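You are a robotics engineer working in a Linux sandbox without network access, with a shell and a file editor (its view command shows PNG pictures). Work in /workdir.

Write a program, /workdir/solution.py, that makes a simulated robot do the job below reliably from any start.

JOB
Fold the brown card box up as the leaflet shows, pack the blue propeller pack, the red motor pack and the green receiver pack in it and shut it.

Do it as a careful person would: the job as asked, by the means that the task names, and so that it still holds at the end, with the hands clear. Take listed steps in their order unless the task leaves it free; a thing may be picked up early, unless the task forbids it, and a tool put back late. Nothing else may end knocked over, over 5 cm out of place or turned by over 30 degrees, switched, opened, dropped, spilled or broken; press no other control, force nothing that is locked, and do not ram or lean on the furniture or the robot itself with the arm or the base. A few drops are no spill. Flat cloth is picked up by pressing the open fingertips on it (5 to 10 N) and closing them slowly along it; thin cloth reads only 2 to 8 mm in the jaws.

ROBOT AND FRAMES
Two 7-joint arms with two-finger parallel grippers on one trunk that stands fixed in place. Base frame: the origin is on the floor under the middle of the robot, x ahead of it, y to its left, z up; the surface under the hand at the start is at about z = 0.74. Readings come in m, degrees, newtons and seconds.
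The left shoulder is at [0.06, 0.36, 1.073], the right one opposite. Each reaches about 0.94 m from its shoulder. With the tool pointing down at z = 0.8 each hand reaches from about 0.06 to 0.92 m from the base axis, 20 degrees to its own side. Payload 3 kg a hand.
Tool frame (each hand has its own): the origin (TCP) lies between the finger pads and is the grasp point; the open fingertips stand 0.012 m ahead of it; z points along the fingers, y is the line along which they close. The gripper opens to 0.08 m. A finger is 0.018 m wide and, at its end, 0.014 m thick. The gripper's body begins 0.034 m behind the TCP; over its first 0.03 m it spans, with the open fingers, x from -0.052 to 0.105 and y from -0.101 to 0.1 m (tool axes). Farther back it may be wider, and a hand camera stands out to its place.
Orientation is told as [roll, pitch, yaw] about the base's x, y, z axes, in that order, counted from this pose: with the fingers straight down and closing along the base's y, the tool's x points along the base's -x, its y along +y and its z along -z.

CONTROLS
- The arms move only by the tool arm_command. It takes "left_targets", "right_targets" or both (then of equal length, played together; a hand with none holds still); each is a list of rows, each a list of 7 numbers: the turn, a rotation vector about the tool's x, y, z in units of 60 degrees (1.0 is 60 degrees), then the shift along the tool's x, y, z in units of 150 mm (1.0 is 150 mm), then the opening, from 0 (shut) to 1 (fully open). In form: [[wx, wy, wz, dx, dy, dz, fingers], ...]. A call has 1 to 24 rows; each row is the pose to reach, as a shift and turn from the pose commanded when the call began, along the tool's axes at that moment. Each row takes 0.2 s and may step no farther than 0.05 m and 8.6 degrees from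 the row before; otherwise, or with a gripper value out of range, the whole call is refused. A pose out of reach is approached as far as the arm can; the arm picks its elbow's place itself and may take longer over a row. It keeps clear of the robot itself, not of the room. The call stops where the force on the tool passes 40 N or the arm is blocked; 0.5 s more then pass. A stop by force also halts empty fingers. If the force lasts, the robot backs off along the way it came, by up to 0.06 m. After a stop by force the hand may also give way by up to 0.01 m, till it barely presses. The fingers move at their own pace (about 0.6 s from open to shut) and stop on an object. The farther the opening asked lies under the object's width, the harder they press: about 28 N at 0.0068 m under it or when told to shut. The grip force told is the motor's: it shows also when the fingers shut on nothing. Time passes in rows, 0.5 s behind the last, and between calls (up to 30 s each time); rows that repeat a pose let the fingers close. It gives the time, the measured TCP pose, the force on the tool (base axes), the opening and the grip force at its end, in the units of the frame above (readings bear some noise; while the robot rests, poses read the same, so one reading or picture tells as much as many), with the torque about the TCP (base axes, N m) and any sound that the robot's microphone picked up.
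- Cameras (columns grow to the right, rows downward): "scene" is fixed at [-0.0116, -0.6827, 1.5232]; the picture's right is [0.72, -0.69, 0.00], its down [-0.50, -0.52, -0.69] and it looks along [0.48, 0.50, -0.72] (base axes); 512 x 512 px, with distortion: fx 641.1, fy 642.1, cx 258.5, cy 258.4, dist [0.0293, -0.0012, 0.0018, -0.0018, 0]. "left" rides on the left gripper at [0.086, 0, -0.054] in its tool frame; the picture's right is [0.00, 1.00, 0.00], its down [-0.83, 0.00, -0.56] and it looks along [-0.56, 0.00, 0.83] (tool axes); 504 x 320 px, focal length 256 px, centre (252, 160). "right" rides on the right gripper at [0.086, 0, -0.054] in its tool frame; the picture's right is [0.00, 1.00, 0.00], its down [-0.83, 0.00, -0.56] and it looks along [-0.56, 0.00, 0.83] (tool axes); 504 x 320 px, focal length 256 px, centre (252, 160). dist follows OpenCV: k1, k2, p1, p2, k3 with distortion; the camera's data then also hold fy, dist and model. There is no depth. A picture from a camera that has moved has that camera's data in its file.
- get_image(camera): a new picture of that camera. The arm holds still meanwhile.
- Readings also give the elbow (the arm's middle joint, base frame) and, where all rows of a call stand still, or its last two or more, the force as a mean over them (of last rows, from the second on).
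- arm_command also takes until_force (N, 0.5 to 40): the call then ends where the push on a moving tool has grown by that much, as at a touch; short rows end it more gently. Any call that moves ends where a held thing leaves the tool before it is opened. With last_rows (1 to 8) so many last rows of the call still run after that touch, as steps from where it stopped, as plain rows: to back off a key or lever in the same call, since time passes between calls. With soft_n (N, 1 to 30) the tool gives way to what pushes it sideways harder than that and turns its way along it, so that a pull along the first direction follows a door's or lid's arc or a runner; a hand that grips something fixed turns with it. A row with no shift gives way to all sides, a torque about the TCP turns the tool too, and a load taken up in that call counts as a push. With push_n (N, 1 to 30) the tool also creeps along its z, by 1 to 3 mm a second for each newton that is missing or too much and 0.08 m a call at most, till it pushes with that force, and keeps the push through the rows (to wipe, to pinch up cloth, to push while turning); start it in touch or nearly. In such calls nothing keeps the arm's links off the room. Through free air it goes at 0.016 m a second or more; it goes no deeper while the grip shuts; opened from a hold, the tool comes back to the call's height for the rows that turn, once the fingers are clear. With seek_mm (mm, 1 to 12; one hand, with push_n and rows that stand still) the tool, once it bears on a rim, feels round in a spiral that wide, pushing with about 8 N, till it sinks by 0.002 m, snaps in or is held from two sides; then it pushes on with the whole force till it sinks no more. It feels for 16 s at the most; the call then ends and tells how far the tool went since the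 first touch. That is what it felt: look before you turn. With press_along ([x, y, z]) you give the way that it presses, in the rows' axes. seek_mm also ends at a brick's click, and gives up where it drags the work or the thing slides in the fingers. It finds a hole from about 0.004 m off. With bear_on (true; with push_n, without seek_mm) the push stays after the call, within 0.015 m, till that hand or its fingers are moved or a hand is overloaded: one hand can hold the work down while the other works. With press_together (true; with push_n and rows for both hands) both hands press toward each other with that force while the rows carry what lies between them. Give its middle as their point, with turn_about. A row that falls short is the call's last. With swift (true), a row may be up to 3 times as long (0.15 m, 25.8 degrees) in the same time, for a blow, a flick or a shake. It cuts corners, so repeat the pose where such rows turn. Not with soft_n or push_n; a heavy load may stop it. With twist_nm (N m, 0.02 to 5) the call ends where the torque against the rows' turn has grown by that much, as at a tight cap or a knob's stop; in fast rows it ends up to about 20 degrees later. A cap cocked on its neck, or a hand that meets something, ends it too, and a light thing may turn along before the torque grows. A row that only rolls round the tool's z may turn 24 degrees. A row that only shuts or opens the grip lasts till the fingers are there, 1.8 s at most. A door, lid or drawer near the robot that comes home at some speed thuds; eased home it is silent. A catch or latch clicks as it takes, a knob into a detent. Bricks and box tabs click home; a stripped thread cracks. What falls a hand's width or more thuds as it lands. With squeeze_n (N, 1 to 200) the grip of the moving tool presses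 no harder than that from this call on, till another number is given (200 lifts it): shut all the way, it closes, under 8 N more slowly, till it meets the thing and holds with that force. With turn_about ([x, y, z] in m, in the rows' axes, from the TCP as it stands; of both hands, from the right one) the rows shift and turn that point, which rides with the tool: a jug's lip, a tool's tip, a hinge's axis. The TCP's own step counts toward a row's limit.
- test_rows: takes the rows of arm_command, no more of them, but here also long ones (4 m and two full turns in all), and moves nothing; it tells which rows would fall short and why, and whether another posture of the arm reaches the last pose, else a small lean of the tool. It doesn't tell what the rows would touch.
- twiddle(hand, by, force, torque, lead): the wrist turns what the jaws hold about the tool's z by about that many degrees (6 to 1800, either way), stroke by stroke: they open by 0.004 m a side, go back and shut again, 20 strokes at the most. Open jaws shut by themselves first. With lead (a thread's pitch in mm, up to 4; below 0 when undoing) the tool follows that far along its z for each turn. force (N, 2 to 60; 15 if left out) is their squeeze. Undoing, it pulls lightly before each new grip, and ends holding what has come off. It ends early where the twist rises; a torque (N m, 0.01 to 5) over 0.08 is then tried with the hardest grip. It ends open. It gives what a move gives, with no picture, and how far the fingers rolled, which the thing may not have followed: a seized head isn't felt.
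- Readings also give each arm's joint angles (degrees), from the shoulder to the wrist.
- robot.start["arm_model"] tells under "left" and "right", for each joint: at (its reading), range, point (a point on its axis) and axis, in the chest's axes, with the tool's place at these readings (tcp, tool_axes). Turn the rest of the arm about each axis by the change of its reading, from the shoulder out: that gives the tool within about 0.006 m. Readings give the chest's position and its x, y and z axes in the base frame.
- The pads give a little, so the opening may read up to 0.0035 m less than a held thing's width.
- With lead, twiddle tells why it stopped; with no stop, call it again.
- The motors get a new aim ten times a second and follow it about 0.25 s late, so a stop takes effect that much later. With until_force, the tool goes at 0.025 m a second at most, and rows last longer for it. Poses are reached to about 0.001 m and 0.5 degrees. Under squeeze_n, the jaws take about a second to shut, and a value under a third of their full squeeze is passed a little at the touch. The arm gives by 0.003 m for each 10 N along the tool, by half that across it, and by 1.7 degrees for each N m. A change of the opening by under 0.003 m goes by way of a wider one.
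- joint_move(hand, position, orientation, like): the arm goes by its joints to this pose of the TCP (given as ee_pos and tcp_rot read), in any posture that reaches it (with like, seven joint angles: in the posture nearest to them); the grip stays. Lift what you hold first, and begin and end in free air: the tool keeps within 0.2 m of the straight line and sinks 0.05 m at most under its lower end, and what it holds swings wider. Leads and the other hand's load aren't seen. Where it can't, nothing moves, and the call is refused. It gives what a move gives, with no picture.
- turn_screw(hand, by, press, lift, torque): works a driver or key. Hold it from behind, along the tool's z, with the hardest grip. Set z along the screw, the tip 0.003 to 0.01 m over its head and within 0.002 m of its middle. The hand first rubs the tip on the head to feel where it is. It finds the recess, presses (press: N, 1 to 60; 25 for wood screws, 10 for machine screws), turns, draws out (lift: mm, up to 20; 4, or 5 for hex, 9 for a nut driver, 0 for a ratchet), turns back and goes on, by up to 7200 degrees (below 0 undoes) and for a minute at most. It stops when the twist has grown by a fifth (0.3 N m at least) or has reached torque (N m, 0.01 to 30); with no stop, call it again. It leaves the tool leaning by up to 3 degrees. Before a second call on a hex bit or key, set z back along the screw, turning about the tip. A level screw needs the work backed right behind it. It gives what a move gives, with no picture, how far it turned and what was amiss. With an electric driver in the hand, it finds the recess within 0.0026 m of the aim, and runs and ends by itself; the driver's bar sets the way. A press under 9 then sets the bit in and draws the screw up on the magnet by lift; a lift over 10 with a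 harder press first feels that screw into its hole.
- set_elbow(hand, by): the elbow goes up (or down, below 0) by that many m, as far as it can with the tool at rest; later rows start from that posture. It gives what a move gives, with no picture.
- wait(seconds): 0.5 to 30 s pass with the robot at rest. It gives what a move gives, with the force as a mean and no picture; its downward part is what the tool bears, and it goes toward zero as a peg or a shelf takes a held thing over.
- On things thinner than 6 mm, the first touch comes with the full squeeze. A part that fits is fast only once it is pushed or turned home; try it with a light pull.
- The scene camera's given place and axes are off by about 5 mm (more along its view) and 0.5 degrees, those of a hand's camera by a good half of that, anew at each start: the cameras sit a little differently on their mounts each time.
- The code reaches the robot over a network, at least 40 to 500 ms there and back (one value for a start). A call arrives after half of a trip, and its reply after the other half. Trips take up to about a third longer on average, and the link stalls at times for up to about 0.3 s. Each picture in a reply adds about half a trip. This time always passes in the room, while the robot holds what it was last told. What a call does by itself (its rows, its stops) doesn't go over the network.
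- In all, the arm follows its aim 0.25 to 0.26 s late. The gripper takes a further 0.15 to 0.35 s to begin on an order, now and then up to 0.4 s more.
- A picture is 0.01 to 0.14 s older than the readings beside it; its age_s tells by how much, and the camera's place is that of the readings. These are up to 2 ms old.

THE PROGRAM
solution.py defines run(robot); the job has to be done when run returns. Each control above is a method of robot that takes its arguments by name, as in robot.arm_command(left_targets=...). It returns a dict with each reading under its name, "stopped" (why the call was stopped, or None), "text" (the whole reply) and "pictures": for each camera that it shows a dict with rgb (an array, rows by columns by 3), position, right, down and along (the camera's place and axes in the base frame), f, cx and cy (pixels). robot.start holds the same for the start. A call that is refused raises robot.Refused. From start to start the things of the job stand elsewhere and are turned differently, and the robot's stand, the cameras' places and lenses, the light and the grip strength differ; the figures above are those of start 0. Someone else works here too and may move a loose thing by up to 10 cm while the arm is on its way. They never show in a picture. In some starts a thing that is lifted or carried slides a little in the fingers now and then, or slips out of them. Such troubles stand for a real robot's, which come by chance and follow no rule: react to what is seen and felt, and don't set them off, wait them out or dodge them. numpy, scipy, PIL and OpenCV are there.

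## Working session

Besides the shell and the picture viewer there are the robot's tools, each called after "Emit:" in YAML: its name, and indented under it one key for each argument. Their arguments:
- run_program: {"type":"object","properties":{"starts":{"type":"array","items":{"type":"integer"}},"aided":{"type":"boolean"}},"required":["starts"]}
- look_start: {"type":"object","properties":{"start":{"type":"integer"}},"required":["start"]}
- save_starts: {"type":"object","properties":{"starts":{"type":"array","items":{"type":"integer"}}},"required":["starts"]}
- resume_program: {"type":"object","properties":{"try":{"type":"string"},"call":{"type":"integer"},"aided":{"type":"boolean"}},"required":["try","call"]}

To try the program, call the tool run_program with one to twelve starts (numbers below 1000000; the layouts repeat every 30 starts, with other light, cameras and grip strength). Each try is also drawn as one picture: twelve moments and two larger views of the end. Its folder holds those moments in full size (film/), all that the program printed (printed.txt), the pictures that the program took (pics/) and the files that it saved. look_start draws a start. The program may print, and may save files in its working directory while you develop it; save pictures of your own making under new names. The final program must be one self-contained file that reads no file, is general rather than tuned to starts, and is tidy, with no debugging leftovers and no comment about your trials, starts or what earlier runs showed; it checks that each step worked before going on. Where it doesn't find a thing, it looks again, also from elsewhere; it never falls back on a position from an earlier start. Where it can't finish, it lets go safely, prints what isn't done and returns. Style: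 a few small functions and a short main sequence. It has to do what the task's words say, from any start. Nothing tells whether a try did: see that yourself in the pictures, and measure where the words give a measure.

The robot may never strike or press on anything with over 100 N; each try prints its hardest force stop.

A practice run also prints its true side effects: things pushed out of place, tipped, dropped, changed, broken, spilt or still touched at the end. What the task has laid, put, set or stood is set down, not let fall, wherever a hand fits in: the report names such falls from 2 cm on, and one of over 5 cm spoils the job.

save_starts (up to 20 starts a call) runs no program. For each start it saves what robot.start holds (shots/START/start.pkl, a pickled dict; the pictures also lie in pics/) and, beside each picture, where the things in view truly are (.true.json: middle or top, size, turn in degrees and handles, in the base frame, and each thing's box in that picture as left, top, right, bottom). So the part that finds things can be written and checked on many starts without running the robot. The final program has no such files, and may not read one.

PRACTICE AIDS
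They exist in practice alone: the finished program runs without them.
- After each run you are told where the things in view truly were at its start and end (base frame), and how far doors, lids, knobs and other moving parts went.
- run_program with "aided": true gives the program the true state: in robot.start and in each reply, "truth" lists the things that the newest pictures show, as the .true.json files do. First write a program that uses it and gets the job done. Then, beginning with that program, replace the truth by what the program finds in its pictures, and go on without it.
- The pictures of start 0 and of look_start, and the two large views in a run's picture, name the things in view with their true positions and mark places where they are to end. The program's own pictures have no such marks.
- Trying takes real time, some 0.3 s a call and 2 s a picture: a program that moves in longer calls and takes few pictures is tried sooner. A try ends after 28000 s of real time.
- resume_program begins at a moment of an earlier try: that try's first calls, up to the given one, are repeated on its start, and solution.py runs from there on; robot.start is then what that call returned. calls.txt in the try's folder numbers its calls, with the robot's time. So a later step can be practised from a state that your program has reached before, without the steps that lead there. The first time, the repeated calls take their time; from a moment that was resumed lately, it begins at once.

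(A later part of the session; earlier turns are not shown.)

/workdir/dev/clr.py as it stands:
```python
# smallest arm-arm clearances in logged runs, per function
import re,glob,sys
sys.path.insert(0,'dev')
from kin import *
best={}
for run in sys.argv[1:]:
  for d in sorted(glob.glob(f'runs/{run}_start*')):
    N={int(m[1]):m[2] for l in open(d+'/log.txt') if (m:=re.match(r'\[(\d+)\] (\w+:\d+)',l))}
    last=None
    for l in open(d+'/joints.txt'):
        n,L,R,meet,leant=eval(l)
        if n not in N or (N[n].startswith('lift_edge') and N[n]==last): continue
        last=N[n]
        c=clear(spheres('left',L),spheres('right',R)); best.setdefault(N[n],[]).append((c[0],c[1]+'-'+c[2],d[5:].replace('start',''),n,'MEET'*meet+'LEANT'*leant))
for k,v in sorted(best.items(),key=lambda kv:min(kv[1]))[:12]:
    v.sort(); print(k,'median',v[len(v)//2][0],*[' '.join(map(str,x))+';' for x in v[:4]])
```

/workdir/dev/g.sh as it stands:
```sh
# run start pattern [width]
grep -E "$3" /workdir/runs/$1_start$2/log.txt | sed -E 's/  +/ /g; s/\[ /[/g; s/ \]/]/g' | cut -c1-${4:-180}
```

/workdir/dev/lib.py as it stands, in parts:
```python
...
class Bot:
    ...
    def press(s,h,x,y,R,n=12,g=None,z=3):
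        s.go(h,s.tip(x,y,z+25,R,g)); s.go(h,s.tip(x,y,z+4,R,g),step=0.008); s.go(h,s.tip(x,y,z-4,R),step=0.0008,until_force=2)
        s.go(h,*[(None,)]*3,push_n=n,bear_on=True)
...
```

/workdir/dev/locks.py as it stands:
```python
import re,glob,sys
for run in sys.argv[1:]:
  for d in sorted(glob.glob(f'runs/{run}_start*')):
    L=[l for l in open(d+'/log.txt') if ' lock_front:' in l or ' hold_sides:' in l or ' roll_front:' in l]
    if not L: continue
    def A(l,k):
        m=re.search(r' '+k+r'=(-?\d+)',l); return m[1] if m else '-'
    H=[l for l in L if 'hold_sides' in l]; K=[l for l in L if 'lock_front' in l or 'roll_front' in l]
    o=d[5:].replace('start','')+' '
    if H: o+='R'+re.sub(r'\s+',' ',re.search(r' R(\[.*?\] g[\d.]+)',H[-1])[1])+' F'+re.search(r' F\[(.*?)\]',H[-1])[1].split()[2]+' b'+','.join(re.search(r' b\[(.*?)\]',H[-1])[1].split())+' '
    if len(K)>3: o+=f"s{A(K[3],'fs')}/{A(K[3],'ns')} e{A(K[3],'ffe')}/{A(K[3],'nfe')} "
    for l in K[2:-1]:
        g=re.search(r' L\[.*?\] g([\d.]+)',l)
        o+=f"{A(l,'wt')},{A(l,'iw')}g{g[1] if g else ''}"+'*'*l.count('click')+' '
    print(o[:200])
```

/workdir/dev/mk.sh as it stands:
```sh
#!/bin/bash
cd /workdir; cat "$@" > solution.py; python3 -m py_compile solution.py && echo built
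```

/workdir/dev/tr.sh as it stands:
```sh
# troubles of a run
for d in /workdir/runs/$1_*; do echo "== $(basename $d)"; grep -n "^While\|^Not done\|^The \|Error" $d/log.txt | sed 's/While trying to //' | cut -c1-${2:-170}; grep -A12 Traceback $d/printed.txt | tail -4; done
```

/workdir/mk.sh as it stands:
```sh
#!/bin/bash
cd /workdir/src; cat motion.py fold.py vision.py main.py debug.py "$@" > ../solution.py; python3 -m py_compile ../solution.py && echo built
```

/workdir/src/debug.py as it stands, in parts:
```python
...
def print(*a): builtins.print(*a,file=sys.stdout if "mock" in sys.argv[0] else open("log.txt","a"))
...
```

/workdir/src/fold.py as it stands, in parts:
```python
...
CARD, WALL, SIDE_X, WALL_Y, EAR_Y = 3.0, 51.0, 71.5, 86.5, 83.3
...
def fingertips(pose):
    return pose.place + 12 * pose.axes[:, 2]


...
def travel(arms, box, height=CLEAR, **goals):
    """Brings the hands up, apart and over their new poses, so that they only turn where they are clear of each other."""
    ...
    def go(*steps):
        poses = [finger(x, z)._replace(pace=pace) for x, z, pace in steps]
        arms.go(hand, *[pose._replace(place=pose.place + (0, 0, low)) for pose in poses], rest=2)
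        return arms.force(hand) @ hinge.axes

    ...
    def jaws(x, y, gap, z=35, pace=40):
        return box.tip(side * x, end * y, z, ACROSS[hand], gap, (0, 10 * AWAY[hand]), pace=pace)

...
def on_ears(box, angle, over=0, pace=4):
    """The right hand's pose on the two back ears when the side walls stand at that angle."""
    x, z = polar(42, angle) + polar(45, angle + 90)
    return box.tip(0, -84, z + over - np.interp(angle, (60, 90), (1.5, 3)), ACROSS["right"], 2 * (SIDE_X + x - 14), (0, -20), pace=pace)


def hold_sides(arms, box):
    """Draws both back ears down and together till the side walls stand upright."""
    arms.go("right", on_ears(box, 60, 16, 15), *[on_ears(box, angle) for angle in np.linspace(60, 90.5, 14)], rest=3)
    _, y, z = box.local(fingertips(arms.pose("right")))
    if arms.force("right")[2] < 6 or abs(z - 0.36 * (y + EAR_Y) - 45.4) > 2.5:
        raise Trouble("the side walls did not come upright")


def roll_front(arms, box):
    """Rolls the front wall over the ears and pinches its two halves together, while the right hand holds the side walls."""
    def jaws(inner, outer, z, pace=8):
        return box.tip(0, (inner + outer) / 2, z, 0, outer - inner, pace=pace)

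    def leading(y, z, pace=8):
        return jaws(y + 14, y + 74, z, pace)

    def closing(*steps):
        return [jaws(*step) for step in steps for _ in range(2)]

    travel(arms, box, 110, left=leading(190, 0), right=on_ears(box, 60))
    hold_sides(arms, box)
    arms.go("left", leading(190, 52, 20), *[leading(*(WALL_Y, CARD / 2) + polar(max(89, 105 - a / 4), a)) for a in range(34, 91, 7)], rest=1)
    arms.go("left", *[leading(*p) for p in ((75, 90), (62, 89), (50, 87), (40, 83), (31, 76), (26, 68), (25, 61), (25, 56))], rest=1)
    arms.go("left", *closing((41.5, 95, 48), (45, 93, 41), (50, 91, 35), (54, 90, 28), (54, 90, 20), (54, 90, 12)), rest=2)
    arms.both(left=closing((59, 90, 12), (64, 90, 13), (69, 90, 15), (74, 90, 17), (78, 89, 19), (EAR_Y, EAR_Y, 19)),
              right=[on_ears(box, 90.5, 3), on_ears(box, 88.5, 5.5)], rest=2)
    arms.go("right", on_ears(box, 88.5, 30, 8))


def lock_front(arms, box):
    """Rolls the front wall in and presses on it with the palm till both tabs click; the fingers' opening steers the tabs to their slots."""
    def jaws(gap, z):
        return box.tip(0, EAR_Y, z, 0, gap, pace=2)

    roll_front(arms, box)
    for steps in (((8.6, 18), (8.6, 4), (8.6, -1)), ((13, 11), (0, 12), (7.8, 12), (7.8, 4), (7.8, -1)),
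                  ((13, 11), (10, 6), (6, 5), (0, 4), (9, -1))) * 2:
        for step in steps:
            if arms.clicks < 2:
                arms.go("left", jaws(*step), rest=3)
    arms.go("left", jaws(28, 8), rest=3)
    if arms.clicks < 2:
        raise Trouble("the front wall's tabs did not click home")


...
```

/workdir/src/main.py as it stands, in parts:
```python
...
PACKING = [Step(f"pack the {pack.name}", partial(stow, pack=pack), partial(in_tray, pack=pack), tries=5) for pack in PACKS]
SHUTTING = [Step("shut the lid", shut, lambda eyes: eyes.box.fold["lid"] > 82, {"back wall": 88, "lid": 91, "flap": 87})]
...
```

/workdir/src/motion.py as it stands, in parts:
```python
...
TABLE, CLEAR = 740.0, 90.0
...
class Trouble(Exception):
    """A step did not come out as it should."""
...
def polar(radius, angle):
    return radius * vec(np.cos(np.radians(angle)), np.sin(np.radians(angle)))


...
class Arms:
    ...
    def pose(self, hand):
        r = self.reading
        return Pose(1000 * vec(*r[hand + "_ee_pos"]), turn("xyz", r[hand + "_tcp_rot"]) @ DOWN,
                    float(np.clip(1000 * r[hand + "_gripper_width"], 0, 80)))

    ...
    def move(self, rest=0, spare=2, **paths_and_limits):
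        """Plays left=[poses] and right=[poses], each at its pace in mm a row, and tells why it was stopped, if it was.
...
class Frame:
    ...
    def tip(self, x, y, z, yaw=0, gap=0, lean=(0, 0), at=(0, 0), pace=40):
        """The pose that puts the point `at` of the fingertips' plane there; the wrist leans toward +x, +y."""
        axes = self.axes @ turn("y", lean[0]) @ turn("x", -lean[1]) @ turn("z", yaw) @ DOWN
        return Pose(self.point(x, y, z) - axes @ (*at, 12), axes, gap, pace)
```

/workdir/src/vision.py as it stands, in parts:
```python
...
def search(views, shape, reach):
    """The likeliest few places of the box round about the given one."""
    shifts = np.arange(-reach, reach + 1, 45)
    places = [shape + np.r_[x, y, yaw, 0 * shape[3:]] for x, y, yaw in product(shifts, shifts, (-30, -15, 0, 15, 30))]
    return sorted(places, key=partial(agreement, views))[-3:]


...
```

```bash
cd /workdir; bash dev/tr.sh 109 200 | grep -v "The box is folded"; python3 dev/locks.py 109; grep -c "leant on" runs/109_*/log.txt | grep -v ":0"; grep -h "limit at" runs/109_*/log.txt | sed -E 's/  +/ /g; s/\[ /[/g; s/ [a-zA-Z]+=-?[0-9]+//g; s/stopped in //; s/the force on the tool passed its limit at/limit/; s/\(the readings.*//' | cut -c1-170; python3 dev/clr.py 109 | head -6
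```

```text
== 109_start33
== 109_start34
== 109_start35
143:lock the front wall: a move was stopped: stopped in row 8 (left hand): the force on the tool passed its limit at 41 N (the readings are from after the stop); the commanded pose is now the measured
154:lock the front wall: a move was stopped: stopped in row 9 (left hand): the force on the tool passed its limit at 51 N (the readings are from after the stop); the commanded pose is now the measured
162:The job is not finished: could not lock the front wall
== 109_start36
281:pack the green receiver pack: the green receiver pack slipped out of the fingers
== 109_start37
== 109_start40
== 109_start42
== 109_start43
== 109_start44
== 109_start46
== 109_start49
== 109_start57
109_33 R[ 0.6 -83. 44.1] g23.0 F16 b0,-1,0 s90/90 e-/- 96,53g36.7 70,108g10.1 70,109g 72,108g9.4 80,100g9.3** 
109_34 R[ 0.4 -85.7 44.7] g22.5 F13 b0,0,0 s88/88 e-/- 90,57g36.0 75,106g9.2 77,104g 77,104g9.4 80,100g9.5** 
109_35 R[ 0.8 -84.5 44.6] g24.4 F15 b1,0,0 s90/89 e-/- 98,51g36.0 72,102g13.6 75,95g 67,113g8.9 67,113g 67,113g8.9 67,113g9.0 68,112g9.0 68,112g 69,111g9.0 69,111g 70,110g9.0 70,110g 45,58g59.6 50,61g
109_36 R[ 1.3 -85.3 46.9] g23.6 F15 b0,0,0 s88/89 e-/- 72,76g36.2 76,104g9.1 77,103g 77,103g9.0 78,103g9.0 78,103g9.0 85,94g12.9** 
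109_37 R[ 0.7 -83.9 43.8] g22.2 F18 b0,0,0 s88/88 e-/- 98,50g36.0 77,92g17.3 80,87g 72,109g9.3 70,107g 70,110g8.8 70,110g 70,110g8.8 72,108g8.9 89,92g9.5** 
109_40 R[ -0.5 -84.3 44.8] g23.6 F20 b0,0,-1 s89/89 e-/- 98,48g36.2 82,83g19.3 81,85g 70,110g9.0 70,110g 71,109g9.7 80,100g9.8** 
109_42 R[ 0.9 -83. 45.3] g24.7 F20 b0,-1,0 s90/89 e-/- 81,70g36.5 71,109g9.1 72,108g 72,108g9.6 78,102g10.2 80,99g10.6** 
109_43 R[ 1.1 -83.3 44.8] g23.8 F18 b0,0,0 s92/89 e-/- 92,58g36.0 71,109g9.1 72,109g 72,108g9.4 81,99g10.0** 
109_44 R[ -0.4 -80.6 44.8] g22.8 F15 b-1,1,0 s89/90 e-/- 98,49g36.6 78,102g9.3 79,102g 79,102g9.5 82,99g9.5** 
109_46 R[ 1.7 -83.3 44.6] g27.4 F21 b1,0,0 s91/91 e-/- 97,52g34.7 96,48g 97,52g35.1 97,60g 96,53g36.4 80,100g9.0** 80,99g 81,99g9.2 81,99g 
109_49 R[ 4.5 -81.3 45.5] g23.8 F23 b0,0,-1 s92/89 e-/- 82,67g35.8 70,110g8.8 70,110g 70,110g8.8 71,109g8.8 71,109g8.8 72,102g14.7 68,94g 69,106g13.5 73,106g 76,103g13.1 76,104g9.2 76,104g9.3 77,103g9
109_57 R[ 0.9 -83.8 43.8] g23.0 F20 b1,0,-1 s89/89 e-/- 98,46g36.3 72,109g9.1 71,109g 72,108g9.0 72,108g 73,108g9.3 80,100g9.5** 
[149] lift_edge:284 L[0.4 203.5 0.7] g0.2/0 F[0 0 -1] rF[-1 1 2] b[-1 -1 0]-0 ['row 3 (left hand): limit 40 N 
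[152] lock_front:410 L[1.6 81.8 17.2] g9.0/45 F[0 0 0] b[3 -1 0]0 ['row 4 (left hand): limit 44 N 
[154] lock_front:410 L[1.8 81.4 17.1] g9.0/45 F[-5 8 40] R[-0. -84.2 70.3] g27.6/0 F[0 0 0] b[4 -2 0]0 ['row 9 (left hand): limit 41 N 
[156] lock_front:410 L[2.3 81.1 17.4] g9.0/45 F[0 -2 0] R[0.3 -84.6 70.4] g27.6/0 F[1 0 0] b[4 -2 0]0 ['row 8 (left hand): limit 41 N 
While trying to lock the front wall: a move was stopped: row 8 (left hand): limit 41 N 
[167] roll_front:394 L[3.1 70.1 51.6] g36.3/1 F[-1 1 3] rF[1 0 4] b[3 -6 0]-1 ['row 9 (left hand): limit 51 N 
While trying to lock the front wall: a move was stopped: row 9 (left hand): limit 51 N 
[152] lift_edge:284 L[-0.1 208.3 0.8] g14.0/1 F[-5 4 16] rF[-4 -4 29] b[0 1 0]-0 ['row 5 (left hand): limit 40 N 
[268] raise_back:472 R[29.8 -304.5 74. ] g37.5/0 F[0 0 0] b[0 1 0]0 ['row 8 (left hand): limit 40 N 
[174] roll_front:395 L[-1. 79.6 14.8] g17.3/3 F[1 2 0] R[1. -84.4 48. ] g27.8/0 F[-1 1 5] b[0 0 0]0 ['row 9 (right hand): limit 40 N 
[54] lift_edge:279 lF[-4 3 31] R[137.2 -19.9 0.7] g0.5/0 F[-5 -1 13] b[0 0 -1]-0 ['row 8 (right hand): limit 40 N 
[92] travel:215 L[-139.8 19.6 16.1] g0.2/19 F[-1 1 1] R[34.4 -22.3 7.1] g80.3/0 F[0 2 0] b[0 0 -1]-1 ['row 2 (right hand): limit 40 N 
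[180] roll_front:395 L[0.3 78.6 14.1] g19.3/14 F[0 3 1] R[0.4 -84.5 48.5] g28.9/0 F[0 -1 4] b[1 0 0]0 ['row 8 (right hand): limit 40 N 
[146] lock_front:410 L[1. 81. 9.8] g14.7/5 F[-1 -1 1] b[2 0 -1]0 ['row 3 (left hand): limit 40 N 
[55] shove_blank:265 R[-0.2 -334.9 1. ] g59.8/0 F[0 0 1] b[1 19 0]0 ['row 3 (right hand): limit 40 N 
[196] roll_front:395 L[-0. 84.3 19.8] g9.1/27 F[0 3 1] R[1.3 -84.2 48.2] g29.0/0 F[0 -1 10] b[1 1 1]0 t1 ['row 14 (right hand): limit 40 N 
pin:227 median 74 -13 l7-l5 109_49 191 ; -2 l7-l5 109_33 206 ; -2 l7-l5 109_44 217 ; 0 l7-l5 109_34 191 ;
pin:231 median 66 -11 l7-l5 109_49 192 ; -8 l7-l5 109_49 194 ; -7 l7-l5 109_49 193 ; -5 l7-l5 109_33 210 ;
tuck_flap:516 median 9 6 finger-hand 109_33 339 ; 6 finger-hand 109_49 324 ; 7 finger-hand 109_42 344 ; 8 finger-hand 109_36 370 ;
lift_edge:286 median 48 10 l5-l5 109_46 169 ; 11 l5-l6 109_37 161 ; 12 l5-l6 109_40 167 ; 25 l5-l6 109_42 164 ;
raise_back:473 median 20 13 l5-hand 109_36 271 ; 15 l5-hand 109_57 300 ; 17 l6-hand 109_42 276 ; 17 l6-hand 109_46 302 ;
lift_edge:279 median 42 13 l7-l6 109_40 202 ; 15 l7-l6 109_37 199 ; 18 l6-l5 109_42 58 ; 18 l6-l6 109_46 205 ;
```

```bash
cd /workdir; bash dev/g.sh 109 35 "raise_front|roll_front|lock_front|hold_sides|SEE\[1[3-7]" 230
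```

```text
SEE[15] box True 0.99 [428.5 -138.9 -2.7] err [-0.3 0.5 -0.] G[135 317] R[111 234] B[-51 265]
[135] raise_front:360 L[-1.7 153.7 64.5] g0.0/36 F[-2 2 -1] rF[-2 -3 28] b[1 0 -1]-0 fs=64 FW=28 ns=63 wt=36 iw=13 
[136] raise_front:361 L[-3.7 80.4 81.9] g0.0/35 F[-1 1 2] rF[-1 -4 28] b[1 0 -1]-0 fs=64 FW=84 ns=63 wt=32 iw=11 
[137] raise_front:362 L[-1.4 198.8 109.4] g0.0/35 F[0 0 0] rF[-2 -3 30] b[1 0 -1]-0 fs=64 FW=40 ns=63 wt=18 iw=5 
SEE[140] box True 0.94 [413.2 -142.8 -1.] err [-0.2 -0.2 -0.] FW35/40 wt25/18 iw5/5 G[159 317] R[133 235] B[-28 271]
[142] hold_sides:373 R[0.7 -83.7 43.6] g22.4/0 F[-3 0 15] b[0 0 0]0 fs=91 FW=40 ns=92 wt=18 iw=5 
[143] roll_front:392 L[-0.9 131.7 90.5] g59.7/0 F[0 1 1] rF[-3 0 15] b[1 0 0]0 fs=91 FW=78 ns=92 wt=23 iw=6 
[144] roll_front:393 L[-0. 68.1 57.] g60.0/0 F[0 1 3] rF[-3 1 16] b[1 0 0]0 fs=92 FW=90 ns=92 wt=69 nbe=94 iw=20 
[145] roll_front:394 L[-1.2 72.3 13.] g36.0/1 F[1 -1 2] rF[-2 0 16] b[1 0 0]0 fs=92 FW=89 ns=92 wt=98 nbe=94 iw=51 
[146] roll_front:395 L[-0.7 80.8 16.5] g13.6/10 F[0 2 0] R[0.7 -84.3 47.9] g27.7/0 F[-1 0 2] b[1 0 2]0 t1 fs=90 FW=89 ns=89 wt=72 nbe=94 iw=102 ['stopped in row 9 (left hand): the held thing left the tool; the commanded pose is no
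[147] roll_front:395 rF[0 0 3] b[1 0 0]0 fs=90 FW=89 ns=89 wt=75 nbe=94 iw=95 
[148] roll_front:395 L[0.4 83. 18.1] g8.9/45 F[1 0 -1] R[0.8 -84.6 47.4] g27.6/0 F[1 0 5] b[2 0 0]0 fs=91 FW=90 ns=90 wt=67 nbe=93 iw=113 
[149] roll_front:397 R[-0.1 -83.5 70.9] g27.6/0 F[0 0 1] b[2 0 0]0 fs=91 FW=90 ns=90 wt=67 iw=113 
[150] lock_front:410 L[0.3 83. 17.6] g8.9/45 F[0 0 1] b[2 0 0]0 fs=91 FW=90 ns=90 wt=67 iw=113 
[151] lock_front:410 L[0.4 82.2 17.3] g9.0/45 F[-7 9 33] b[2 -1 0]0 fs=91 FW=90 ns=90 wt=67 iw=113 
[152] lock_front:410 L[1.6 81.8 17.2] g9.0/45 F[0 0 0] b[3 -1 0]0 fs=91 FW=90 ns=90 wt=68 iw=112 ['stopped in row 4 (left hand): the force on the tool passed its limit at 44 N (the readings are from after the stop); the commanded 
[153] lock_front:410 b[3 -2 0]0 fs=91 FW=90 ns=90 wt=68 iw=112 
[154] lock_front:410 L[1.8 81.4 17.1] g9.0/45 F[-5 8 40] R[-0. -84.2 70.3] g27.6/0 F[0 0 0] b[4 -2 0]0 fs=91 FW=90 ns=90 wt=69 iw=111 ['stopped in row 9 (left hand): the force on the tool passed its limit at 41 N (the readings are
[155] lock_front:410 b[4 -2 0]0 fs=91 FW=90 ns=90 wt=69 iw=111 
[156] lock_front:410 L[2.3 81.1 17.4] g9.0/45 F[0 -2 0] R[0.3 -84.6 70.4] g27.6/0 F[1 0 0] b[4 -2 0]0 fs=90 FW=90 ns=89 wt=70 iw=110 ['stopped in row 8 (left hand): the force on the tool passed its limit at 41 N (the readings are 
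[157] lock_front:410 b[4 -2 0]0 fs=90 FW=90 ns=89 wt=70 iw=110 
SEE[162] box True 0.93 [417.2 -112.4 -1.] err [-0.5 -0.1 0.3] FW47/49 wt79/45 iw87/58 fs67/67 ns70/67 G[156 287] R[130 205] B[-31 240]
[164] hold_sides:373 R[0.8 -84.5 44.6] g24.4/1 F[-1 0 15] b[1 0 0]0 fs=92 FW=49 ns=92 wt=45 iw=58 
[165] roll_front:392 L[-1.1 129.7 90.1] g59.6/0 F[0 0 0] rF[0 -1 15] b[1 0 0]0 fs=92 FW=49 ns=92 wt=45 iw=58 
[166] roll_front:393 L[0.7 69.4 56.] g59.6/0 F[0 -1 0] rF[0 -1 15] b[1 0 0]0 fs=92 FW=48 ns=92 wt=50 iw=61 
[167] roll_front:394 L[3.1 70.1 51.6] g36.3/1 F[-1 1 3] rF[1 0 4] b[3 -6 0]-1 fs=91 fbe=99 FW=47 ns=91 wt=62 nbe=99 iw=60 ['stopped in row 9 (left hand): the force on the tool passed its limit at 51 N (the readings are from after 
[168] roll_front:394 lF[-1 0 5] rF[0 0 4] b[3 -6 0]-1 fs=91 fbe=100 FW=44 ns=91 wt=62 nbe=99 iw=61 
SEE[173] box True 0.94 [419.2 -120. -1.7] err [-0.4 0.3 0.1] FW41/42 wt76/48 iw56/60 fs66/66 ns68 G[150 296] R[125 214] B[-36 248]
```

```bash
cd /workdir; python3 - <<'EOF'
import re,glob
for d in sorted(glob.glob('runs/105_start*')+glob.glob('runs/109_start*')):
    L=[l for l in open(d+'/log.txt') if (' lock_front:' in l or ' roll_front:' in l) and ' L[' in l]
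    k=next(i for i,l in enumerate(L) if 'lock_front' in l)
    o=d[5:].replace('start','')
    for l in L[k-1:]:
        if 'g28' in l or 'g27' in l.split(' R[')[0] or 'g59' in l: break
        m=re.search(r' L\[(.*?)\] g([\d.]+)/(\d+) F\[(.*?)\]',l); A=lambda k:(re.search(r' '+k+r'=(-?\d+)',l) or '--')[1]
        o+=f" | z{float(m[1].split()[2]):.0f} g{m[2]}/{m[3]} F{m[4].split()[2]} {A('wt')},{A('iw')}"+'*'*l.count('click')+'S'*('stopped' in l)
    print(o[:420])
EOF
```

```text
105_1 | z19 g9.0/40 F0 79,102 | z19 g9.6/6 F0 79,101 | z9 g9.6/5 F11 81,99**
105_11 | z19 g9.2/25 F0 78,103 | z19 g9.6/3 F2 77,103 | z9 g9.7/3 F12 79,101 | z9 g9.8/4 F25 81,98**
105_15 | z20 g9.0/38 F-1 68,112 | z18 g9.0/38 F0 68,112 | z16 g9.1/38 F31 69,111 | z15 g9.4/5 F1 78,103S | z9 g9.3/5 F23 81,99**
105_16 | z19 g9.2/36 F-2 71,109 | z18 g9.2/36 F0 72,108 | z15 g9.2/36 F25 73,107 | z8 g9.6/5 F23 91,89**
105_18 | z19 g9.1/22 F-2 72,109 | z18 g9.5/3 F0 73,107 | z9 g10.1/4 F12 78,102 | z9 g9.9/5 F23 80,99**
105_2 | z19 g9.3/26 F-1 76,105 | z19 g9.6/4 F0 76,104 | z9 g9.6/3 F12 80,100**
105_23 | z19 g9.3/35 F-1 80,100**
105_24 | z20 g9.0/45 F0 77,103 | z20 g9.3/6 F1 77,103 | z9 g9.2/6 F8 81,99**
105_26 | z19 g8.9/25 F1 71,109 | z18 g9.5/4 F1 73,107 | z9 g9.8/4 F12 80,100**
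105_29 | z19 g9.2/35 F-2 71,109 | z18 g9.1/35 F0 72,108 | z12 g9.1/35 F18 73,108 | z12 g9.1/35 F29 73,107 | z11 g12.9/0 F0 88,91**
105_8 | z19 g9.3/27 F0 71,109 | z18 g9.2/4 F0 72,108 | z9 g9.3/5 F14 80,100**
105_9 | z19 g9.1/25 F-1 70,110 | z19 g9.2/4 F0 71,109 | z9 g9.3/4 F8 78,102 | z9 g9.6/7 F19 80,100**
109_33 | z18 g10.1/23 F0 70,108 | z18 g9.4/4 F-1 72,108 | z9 g9.3/5 F11 80,100**
109_34 | z17 g9.2/27 F-2 75,106 | z16 g9.4/4 F0 77,104 | z9 g9.5/4 F12 80,100**
109_35 | z18 g8.9/45 F-1 67,113 | z18 g8.9/45 F1 67,113 | z17 g9.0/45 F33 67,113 | z17 g9.0/45 F0 68,112S | z17 g9.0/45 F40 69,111S | z17 g9.0/45 F0 70,110S
109_36 | z19 g9.1/46 F0 76,104 | z19 g9.0/45 F0 77,103 | z11 g9.0/46 F14 78,103 | z11 g9.0/45 F24 78,103 | z12 g12.9/0 F0 85,94**
109_37 | z19 g8.8/34 F0 70,110 | z18 g8.8/35 F0 70,110 | z18 g8.9/34 F35 72,108 | z8 g9.5/5 F19 89,92**
109_40 | z19 g9.0/25 F0 70,110 | z18 g9.7/4 F0 71,109 | z9 g9.8/4 F16 80,100**
109_42 | z19 g9.1/20 F-1 71,109 | z18 g9.6/3 F-1 72,108 | z9 g10.2/4 F11 78,102 | z8 g10.6/4 F22 80,99**
109_43 | z18 g9.1/25 F-1 71,109 | z18 g9.4/4 F-1 72,108 | z9 g10.0/5 F15 81,99**
109_44 | z18 g9.3/26 F-1 78,102 | z18 g9.5/4 F-1 79,102 | z9 g9.5/4 F9 82,99**
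109_46 | z19 g9.2/39 F0 81,99
109_49 | z19 g8.8/35 F-1 70,110 | z18 g8.8/34 F0 70,110 | z15 g8.8/34 F22 71,109 | z15 g8.8/34 F33 71,109 | z10 g14.7/5 F1 72,102S | z10 g13.5/2 F1 69,106S | z10 g13.1/0 F0 76,103 | z12 g9.2/34 F0 76,104 | z12 g9.3/7 F0 76,104 | z9 g9.3/8 F12 77,103 | z9 g9.3/8 F20 80,100**
109_57 | z19 g9.0/27 F-1 72,108 | z18 g9.3/4 F-1 73,108 | z9 g9.5/4 F11 80,100**
```

```bash
cd /workdir; python3 - <<'EOF'
p='src/fold.py'; s=open(p).read()
s=s.replace('''    travel(arms, box, 110, left=leading(190, 0), right=on_ears(box, 60))
    hold_sides(arms, box)
    arms.go("left", leading(190, 52, 20), *[leading(*(WALL_Y, CARD / 2) + polar(max(89, 105 - a / 4), a)) for a in range(34, 91, 7)], rest=1)
    arms.go("left", *[leading(*p) for p in ((75, 90), (62, 89), (50, 87), (40, 83), (31, 76), (26, 68), (25, 61), (25, 56))], rest=1)
''','''    def trailing(y, z, gap, lean, pace=8):
        return box.tip(0, y, z, 0, gap, (0, lean), (0, gap / 2), pace)

    travel(arms, box, 110, left=leading(190, 0), right=on_ears(box, 60))
    hold_sides(arms, box)
    if box.fold["inner wall"] > 35:
        arms.go("left", trailing(150, 80, 80, 35, 30), trailing(135, 28, 80, 35, 15),
                *[trailing(*p) for p in ((120, 30, 80, 35), (100, 35, 76, 33), (89, 40, 62, 28), (92, 45, 55, 10))], rest=1)
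    else:
        arms.go("left", leading(190, 52, 20), *[leading(*(WALL_Y, CARD / 2) + polar(max(89, 105 - a / 4), a)) for a in range(34, 91, 7)], rest=1)
        arms.go("left", *[leading(*p) for p in ((75, 90), (62, 89), (50, 87), (40, 83), (31, 76), (26, 68), (25, 61), (25, 56))], rest=1)
''')
s=s.replace("(78, 89, 19), (EAR_Y, EAR_Y, 19)),","(78, 89, 19), (EAR_Y - 2, EAR_Y + 2, 19)),")
old=s[s.index('    def jaws(gap, z):\n        return box.tip(0, EAR_Y, z, 0, gap, pace=2)'):s.index('    if arms.clicks < 2:\n        raise')]
new='''    def press(gap, z):
        z = max(z, fingertips(arms.pose("left"))[2] - TABLE - 9)
        arms.move(left=[box.tip(0, EAR_Y, z, 0, gap, pace=2)], rest=3)

    roll_front(arms, box)
    for steps in (((8.6, 18), (8.6, 4), (8.6, -1)), ((13, 11), (4, 12), (7.8, 12), (7.8, 4), (7.8, -1)),
                  ((13, 11), (10, 6), (6, 5), (0, 4), (9, -1))) * 2:
        for step in steps:
            if arms.clicks < 2:
                press(*step)
    press(28, 8)
'''
s=s.replace(old,new)
open(p,'w').write(s)
EOF
cat > src/t11.py <<'EOF'

COVER=PACKING=SHUTTING=[]
_lock=lock_front
TRIES=[]
def lock_front(arms,box):
    TRIES.append(1)
    if len(TRIES)>1: return _lock(arms,box)
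    roll_front(arms,box)
    if arms.clicks<2: raise Trouble("on purpose")
EOF
./mk.sh t11.py
```

```text
built
```

Emit:
run_program:
  starts: [35,36,49,23]
  aided: true

```text
start 35: the program ran to its end; ended at 407 s after 168 calls; force stops 3, the hardest at 47 N; side effects: none; picture: runs/110_start35/film.png
truly, at the start (base frame, m): brown card box middle [0.473, -0.14, 0.741], turned 179.0 degrees; blue propeller pack middle [0.391, 0.129, 0.749], turned -26.0 degrees; brown card box inside top [0.473, -0.141, 0.743], turned 179.0 degrees; red motor pack middle [0.551, 0.09, 0.75], turned -56.0 degrees; green receiver pack middle [0.579, 0.172, 0.748], turned -29.0 degrees; box leaflet middle [0.699, -0.17, 0.873], turned -90.0 degrees; brown card box left side middle [0.57, -0.14, 0.741], turned to -0.0 degrees (shut 90.0, open 0.0); brown card box left back ear middle [0.569, -0.252, 0.741], turned to 0.0 degrees (shut 90.0, open 0.0); lens carton middle [0.733, -0.141, 1.247], turned -89.0 degrees; brown card box back wall middle [0.472, -0.252, 0.741], turned to -0.0 degrees (shut 90.0, open 0.0); brown card box left front ear middle [0.571, -0.028, 0.741], turned to -0.0 degrees (shut 90.0, open 0.0); label carton middle [0.733, -0.225, 1.249], turned -94.0 degrees; brown card box front wall middle [0.474, -0.027, 0.741], turned to -0.0 degrees (shut 90.0, open 0.0); brown card box right side middle [0.376, -0.139, 0.741], turned to -0.0 degrees (shut 90.0, open 0.0); brown card box wall top middle [0.474, 0.002, 0.741], turned to -0.0 degrees (shut 90.0, open 0.0); brown card box right back ear middle [0.375, -0.25, 0.741], turned to 0.0 degrees (shut 90.0, open 0.0)
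truly, at the end (base frame, m): brown card box middle [0.419, -0.119, 0.741], turned 179.0 degrees; blue propeller pack middle [0.391, 0.129, 0.749], turned -26.0 degrees; brown card box inside top [0.419, -0.12, 0.743], turned 179.0 degrees; red motor pack middle [0.551, 0.09, 0.75], turned -56.0 degrees; green receiver pack middle [0.579, 0.172, 0.748], turned -29.0 degrees; brown card box inner wall middle [0.421, -0.015, 0.794], turned to 58.2 degrees (shut 90.0, open 0.0); brown card box wall top middle [0.422, 0.007, 0.778], turned to 51.1 degrees (shut 90.0, open 0.0); brown card box left front ear middle [0.476, -0.036, 0.777], turned to 87.8 degrees (shut 90.0, open 0.0); brown card box right front ear middle [0.365, -0.034, 0.777], turned to 88.4 degrees (shut 90.0, open 0.0); brown card box front wall middle [0.421, -0.013, 0.758], turned to 40.3 degrees (shut 90.0, open 0.0); brown card box left back ear middle [0.473, -0.203, 0.776], turned to 89.7 degrees (shut 90.0, open 0.0); brown card box lid middle [0.414, -0.338, 0.742], turned to -0.2 degrees (shut 90.0, open 0.0); brown card box right back ear middle [0.361, -0.2, 0.777], turned to 91.1 degrees (shut 90.0, open 0.0); brown card box left lid wing middle [0.501, -0.343, 0.742], turned to 0.2 degrees (shut 90.0, open 0.0); brown card box back wall middle [0.417, -0.231, 0.742], turned to 0.1 degrees (shut 90.0, open 0.0); brown card box left side middle [0.501, -0.121, 0.765], turned to 66.2 degrees (shut 90.0, open 0.0)
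truly, parts that move: brown card box left side turns from 90 (shut) to 0 (open) degrees: -0 at the start, -0 to 127.7 on the way, 66.2 at the end; brown card box left back ear turns from 90 (shut) to 0 (open) degrees: 0 at the start, 0 to 166.9 on the way, 89.7 at the end; brown card box back wall turns from 90 (shut) to 0 (open) degrees: -0 at the start, -0.5 to 0.7 on the way, 0.1 at the end; brown card box left front ear turns from 90 (shut) to 0 (open) degrees: -0 at the start, -0 to 165.3 on the way, 87.8 at the end; brown card box front wall turns from 90 (shut) to 0 (open) degrees: -0 at the start, -0.5 to 90 on the way, 40.3 at the end; brown card box right side turns from 90 (shut) to 0 (open) degrees: -0 at the start, -0.1 to 126.2 on the way, 82.3 at the end; brown card box wall top turns from 90 (shut) to 0 (open) degrees: -0 at the start, -0.2 to 97.6 on the way, 51.1 at the end; brown card box right back ear turns from 90 (shut) to 0 (open) degrees: 0 at the start, 0 to 169.2 on the way, 91.1 at the end

start 36: the program ran to its end; ended at 407 s after 183 calls; force stops 1, the hardest at 40 N; side effects: none; picture: runs/110_start36/film.png
truly, at the start (base frame, m): brown card box middle [0.482, -0.015, 0.741], turned 162.0 degrees; blue propeller pack middle [0.401, 0.175, 0.749], turned -174.0 degrees; brown card box inside top [0.481, -0.017, 0.743], turned 162.0 degrees; red motor pack middle [0.513, 0.232, 0.75], turned 68.0 degrees; green receiver pack middle [0.673, 0.172, 0.748], turned -143.0 degrees; box leaflet middle [0.749, -0.12, 0.873], turned -90.0 degrees; brown card box left back ear middle [0.54, -0.151, 0.741], turned to 0.0 degrees (shut 90.0, open 0.0); brown card box left side middle [0.574, -0.045,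 0.741], turned to -0.0 degrees (shut 90.0, open 0.0); brown card box inner wall middle [0.534, 0.146, 0.741], turned to -0.0 degrees (shut 90.0, open 0.0); brown card box left lid wing middle [0.496, -0.254, 0.741], turned to 0.0 degrees (shut 90.0, open 0.0); brown card box back wall middle [0.447, -0.122, 0.741], turned to -0.0 degrees (shut 90.0, open 0.0); brown card box left front ear middle [0.609, 0.062, 0.741], turned to -0.0 degrees (shut 90.0, open 0.0); brown card box wall top middle [0.525, 0.119, 0.741], turned to -0.0 degrees (shut 90.0, open 0.0); brown card box right front ear middle [0.424, 0.122, 0.741], turned to -0.0 degrees (shut 90.0, open 0.0); brown card box front wall middle [0.517, 0.092, 0.741], turned to -0.0 degrees (shut 90.0, open 0.0); brown card box lid middle [0.415, -0.224, 0.741], turned to 0.0 degrees (shut 90.0, open 0.0)
truly, at the end (base frame, m): brown card box middle [0.464, -0.031, 0.742], turned 178.0 degrees; blue propeller pack middle [0.625, 0.225, 0.749], turned 90.0 degrees; brown card box inside top [0.464, -0.032, 0.743], turned 178.0 degrees; red motor pack middle [0.513, 0.232, 0.75], turned 68.0 degrees; green receiver pack middle [0.673, 0.172, 0.748], turned -143.0 degrees; brown card box wall top middle [0.467, 0.053, 0.793], turned to 80.3 degrees (shut 90.0, open 0.0); brown card box inner wall middle [0.466, 0.049, 0.768], turned to 98.8 degrees (shut 90.0, open 0.0); brown card box front wall middle [0.467, 0.056, 0.767], turned to 89.5 degrees (shut 90.0, open 0.0); brown card box left back ear middle [0.504, -0.116, 0.768], turned to 87.7 degrees (shut 90.0, open 0.0); brown card box lid middle [0.456, -0.25, 0.741], turned to 0.0 degrees (shut 90.0, open 0.0); brown card box left lid wing middle [0.542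, -0.256, 0.742], turned to 0.5 degrees (shut 90.0, open 0.0); brown card box left side middle [0.536, -0.033, 0.767], turned to 88.7 degrees (shut 90.0, open 0.0); brown card box back wall middle [0.459, -0.143, 0.742], turned to -0.0 degrees (shut 90.0, open 0.0); brown card box right back ear middle [0.417, -0.112, 0.768], turned to 91.0 degrees (shut 90.0, open 0.0); brown card box right side middle [0.392, -0.028, 0.767], turned to 88.7 degrees (shut 90.0, open 0.0); brown card box right lid wing middle [0.369, -0.25, 0.742], turned to 0.3 degrees (shut 90.0, open 0.0)
truly, parts that move: brown card box left back ear turns from 90 (shut) to 0 (open) degrees: 0 at the start, 0 to 166.1 on the way, 87.7 at the end; brown card box left side turns from 90 (shut) to 0 (open) degrees: -0 at the start, -0 to 126.2 on the way, 88.7 at the end; brown card box inner wall turns from 90 (shut) to 0 (open) degrees: -0 at the start, -0 to 108.1 on the way, 98.8 at the end; brown card box left lid wing turns from 90 (shut) to 0 (open) degrees: 0 at the start, 0 to 0.5 on the way, 0.5 at the end; brown card box back wall turns from 90 (shut) to 0 (open) degrees: -0 at the start, -0.7 to 0.4 on the way, -0 at the end; brown card box left front ear turns from 90 (shut) to 0 (open) degrees: -0 at the start, -0 to 165.8 on the way, 89.6 at the end; brown card box wall top turns from 90 (shut) to 0 (open) degrees: -0 at the start, -0.2 to 94.5 on the way, 80.3 at the end; brown card box right front ear turns from 90 (shut) to 0 (open) degrees: -0 at the start, -0 to 166.4 on the way, 89.6 at the end

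start 49: the program ran to its end; ended at 421 s after 165 calls; force stops 0; side effects: none; picture: runs/110_start49/film.png
truly, at the start (base frame, m): brown card box middle [0.511, -0.103, 0.741], turned -166.0 degrees; blue propeller pack middle [0.508, 0.198, 0.749], turned -68.0 degrees; brown card box inside top [0.511, -0.104, 0.743], turned -166.0 degrees; red motor pack middle [0.62, 0.12, 0.75], turned 47.0 degrees; green receiver pack middle [0.65, 0.224, 0.748], turned 140.0 degrees; brown card box back wall middle [0.538, -0.212, 0.741], turned to -0.0 degrees (shut 90.0, open 0.0); brown card box left back ear middle [0.632, -0.188, 0.741], turned to 0.0 degrees (shut 90.0, open 0.0); brown card box left side middle [0.605, -0.079, 0.741], turned to -0.0 degrees (shut 90.0, open 0.0); box leaflet middle [0.799, -0.12, 0.873], turned -90.0 degrees; label carton middle [0.833, -0.175, 1.249], turned -94.0 degrees; brown card box right back ear middle [0.444, -0.235, 0.741], turned to 0.0 degrees (shut 90.0, open 0.0); brown card box lid middle [0.564, -0.315, 0.741], turned to 0.0 degrees (shut 90.0, open 0.0); brown card box right side middle [0.417, -0.126, 0.741], turned to -0.0 degrees (shut 90.0, open 0.0); lens carton middle [0.833, -0.091, 1.247], turned -89.0 degrees; brown card box left lid wing middle [0.649, -0.298, 0.741], turned to 0.0 degrees (shut 90.0, open 0.0); lamp strip carton middle [0.833, -0.267, 1.262], turned -87.0 degrees
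truly, at the end (base frame, m): brown card box middle [0.51, -0.142, 0.742], turned 179.0 degrees; blue propeller pack middle [0.508, 0.198, 0.749], turned -68.0 degrees; brown card box inside top [0.51, -0.143, 0.743], turned 179.0 degrees; red motor pack middle [0.62, 0.12, 0.75], turned 47.0 degrees; green receiver pack middle [0.65, 0.224, 0.748], turned 140.0 degrees; brown card box wall top middle [0.512, -0.058, 0.793], turned to 81.7 degrees (shut 90.0, open 0.0); brown card box inner wall middle [0.511, -0.062, 0.768], turned to 97.4 degrees (shut 90.0, open 0.0); brown card box front wall middle [0.512, -0.055, 0.767], turned to 89.5 degrees (shut 90.0, open 0.0); brown card box lid middle [0.505, -0.361, 0.741], turned to 0.0 degrees (shut 90.0, open 0.0); brown card box left back ear middle [0.552, -0.225, 0.768], turned to 91.4 degrees (shut 90.0, open 0.0); brown card box left side middle [0.582, -0.143, 0.767], turned to 88.8 degrees (shut 90.0, open 0.0); brown card box left lid wing middle [0.592, -0.366, 0.742], turned to 0.3 degrees (shut 90.0, open 0.0); brown card box back wall middle [0.507, -0.254, 0.742], turned to -0.0 degrees (shut 90.0, open 0.0); brown card box right back ear middle [0.465, -0.224, 0.768], turned to 89.9 degrees (shut 90.0, open 0.0); brown card box right side middle [0.438, -0.14, 0.767], turned to 88.8 degrees (shut 90.0, open 0.0); brown card box right lid wing middle [0.418, -0.362, 0.742], turned to 0.3 degrees (shut 90.0, open 0.0)
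truly, parts that move: brown card box back wall turns from 90 (shut) to 0 (open) degrees: -0 at the start, -0.6 to 2.1 on the way, -0 at the end; brown card box left back ear turns from 90 (shut) to 0 (open) degrees: 0 at the start, 0 to 166.8 on the way, 91.4 at the end; brown card box left side turns from 90 (shut) to 0 (open) degrees: -0 at the start, -0 to 124.1 on the way, 88.8 at the end; brown card box right back ear turns from 90 (shut) to 0 (open) degrees: 0 at the start, 0 to 166.2 on the way, 89.9 at the end; brown card box lid turns from 90 (shut) to 0 (open) degrees: 0 at the start, -0.3 to 0.4 on the way, 0 at the end; brown card box right side turns from 90 (shut) to 0 (open) degrees: -0 at the start, -0.1 to 125.7 on the way, 88.8 at the end; brown card box left lid wing turns from 90 (shut) to 0 (open) degrees: 0 at the start, 0 to 0.3 on the way, 0.3 at the end; brown card box right front ear turns from 90 (shut) to 0 (open) degrees: -0 at the start, -0 to 167.1 on the way, 89.6 at the end

start 23: the program ran to its end; ended at 405 s after 163 calls; force stops 2, the hardest at 40 N; side effects: none; picture: runs/110_start23/film.png
truly, at the start (base frame, m): brown card box middle [0.401, -0.066, 0.741], turned -174.0 degrees; blue propeller pack middle [0.322, 0.223, 0.749], turned -163.0 degrees; brown card box inside top [0.402, -0.068, 0.743], turned -174.0 degrees; red motor pack middle [0.407, 0.179, 0.75], turned -102.0 degrees; green receiver pack middle [0.475, 0.204, 0.748], turned 76.0 degrees; light switch middle [0.736, 0.26, 1.15], turned to 9.0 degrees (shut -9.0, open 9.0); brown card box left side middle [0.498, -0.055, 0.741], turned to -0.0 degrees (shut 90.0, open 0.0); brown card box right side middle [0.305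, -0.077, 0.741], turned to -0.0 degrees (shut 90.0, open 0.0); brown card box front wall middle [0.389, 0.045, 0.741], turned to -0.0 degrees (shut 90.0, open 0.0); box leaflet middle [0.649, -0.12, 0.873], turned -90.0 degrees; brown card box back wall middle [0.414, -0.178, 0.741], turned to -0.0 degrees (shut 90.0, open 0.0); brown card box wall top middle [0.386, 0.074, 0.741], turned to -0.0 degrees (shut 90.0, open 0.0); brown card box left front ear middle [0.485, 0.056, 0.741], turned to -0.0 degrees (shut 90.0, open 0.0); brown card box left back ear middle [0.51, -0.167, 0.741], turned to 0.0 degrees (shut 90.0, open 0.0); brown card box right front ear middle [0.292, 0.035, 0.741], turned to -0.0 degrees (shut 90.0, open 0.0); brown card box right back ear middle [0.317, -0.188, 0.741], turned to 0.0 degrees (shut 90.0, open 0.0)
truly, at the end (base frame, m): brown card box middle [0.364, -0.083, 0.741], turned 178.0 degrees; blue propeller pack middle [0.322, 0.223, 0.749], turned -163.0 degrees; brown card box inside top [0.364, -0.085, 0.743], turned 178.0 degrees; red motor pack middle [0.407, 0.179, 0.75], turned -102.0 degrees; green receiver pack middle [0.475, 0.204, 0.748], turned 76.0 degrees; brown card box wall top middle [0.366, 0.0, 0.793], turned to 79.7 degrees (shut 90.0, open 0.0); brown card box left front ear middle [0.409, -0.001, 0.768], turned to 89.6 degrees (shut 90.0, open 0.0); brown card box inner wall middle [0.366, -0.003, 0.768], turned to 99.4 degrees (shut 90.0, open 0.0); brown card box front wall middle [0.366, 0.004, 0.767], turned to 89.5 degrees (shut 90.0, open 0.0); brown card box left side middle [0.436, -0.085, 0.767], turned to 88.7 degrees (shut 90.0, open 0.0); brown card box lid middle [0.358, -0.302, 0.741],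 turned to -0.0 degrees (shut 90.0, open 0.0); brown card box left back ear middle [0.405, -0.168, 0.768], turned to 89.1 degrees (shut 90.0, open 0.0); brown card box left lid wing middle [0.444, -0.308, 0.742], turned to 0.3 degrees (shut 90.0, open 0.0); brown card box back wall middle [0.361, -0.195, 0.741], turned to 0.0 degrees (shut 90.0, open 0.0); brown card box right side middle [0.292, -0.081, 0.767], turned to 88.7 degrees (shut 90.0, open 0.0); brown card box right back ear middle [0.318, -0.164, 0.768], turned to 92.0 degrees (shut 90.0, open 0.0)
truly, parts that move: light switch turns from -9 (shut) to 9 (open) degrees: 9 at the start, 9 to 9 on the way, 9 at the end; brown card box left side turns from 90 (shut) to 0 (open) degrees: -0 at the start, -0 to 129.8 on the way, 88.7 at the end; brown card box right side turns from 90 (shut) to 0 (open) degrees: -0 at the start, -0.1 to 127.5 on the way, 88.7 at the end; brown card box front wall turns from 90 (shut) to 0 (open) degrees: -0 at the start, -0.4 to 90.1 on the way, 89.5 at the end; brown card box back wall turns from 90 (shut) to 0 (open) degrees: -0 at the start, -1.2 to 1.5 on the way, 0 at the end; brown card box wall top turns from 90 (shut) to 0 (open) degrees: -0 at the start, -0.2 to 97.3 on the way, 79.7 at the end; brown card box left front ear turns from 90 (shut) to 0 (open) degrees: -0 at the start, -0 to 167.4 on the way, 89.6 at the end; brown card box left back ear turns from 90 (shut) to 0 (open) degrees: 0 at the start, 0 to 167.9 on the way, 89.1 at the end
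```

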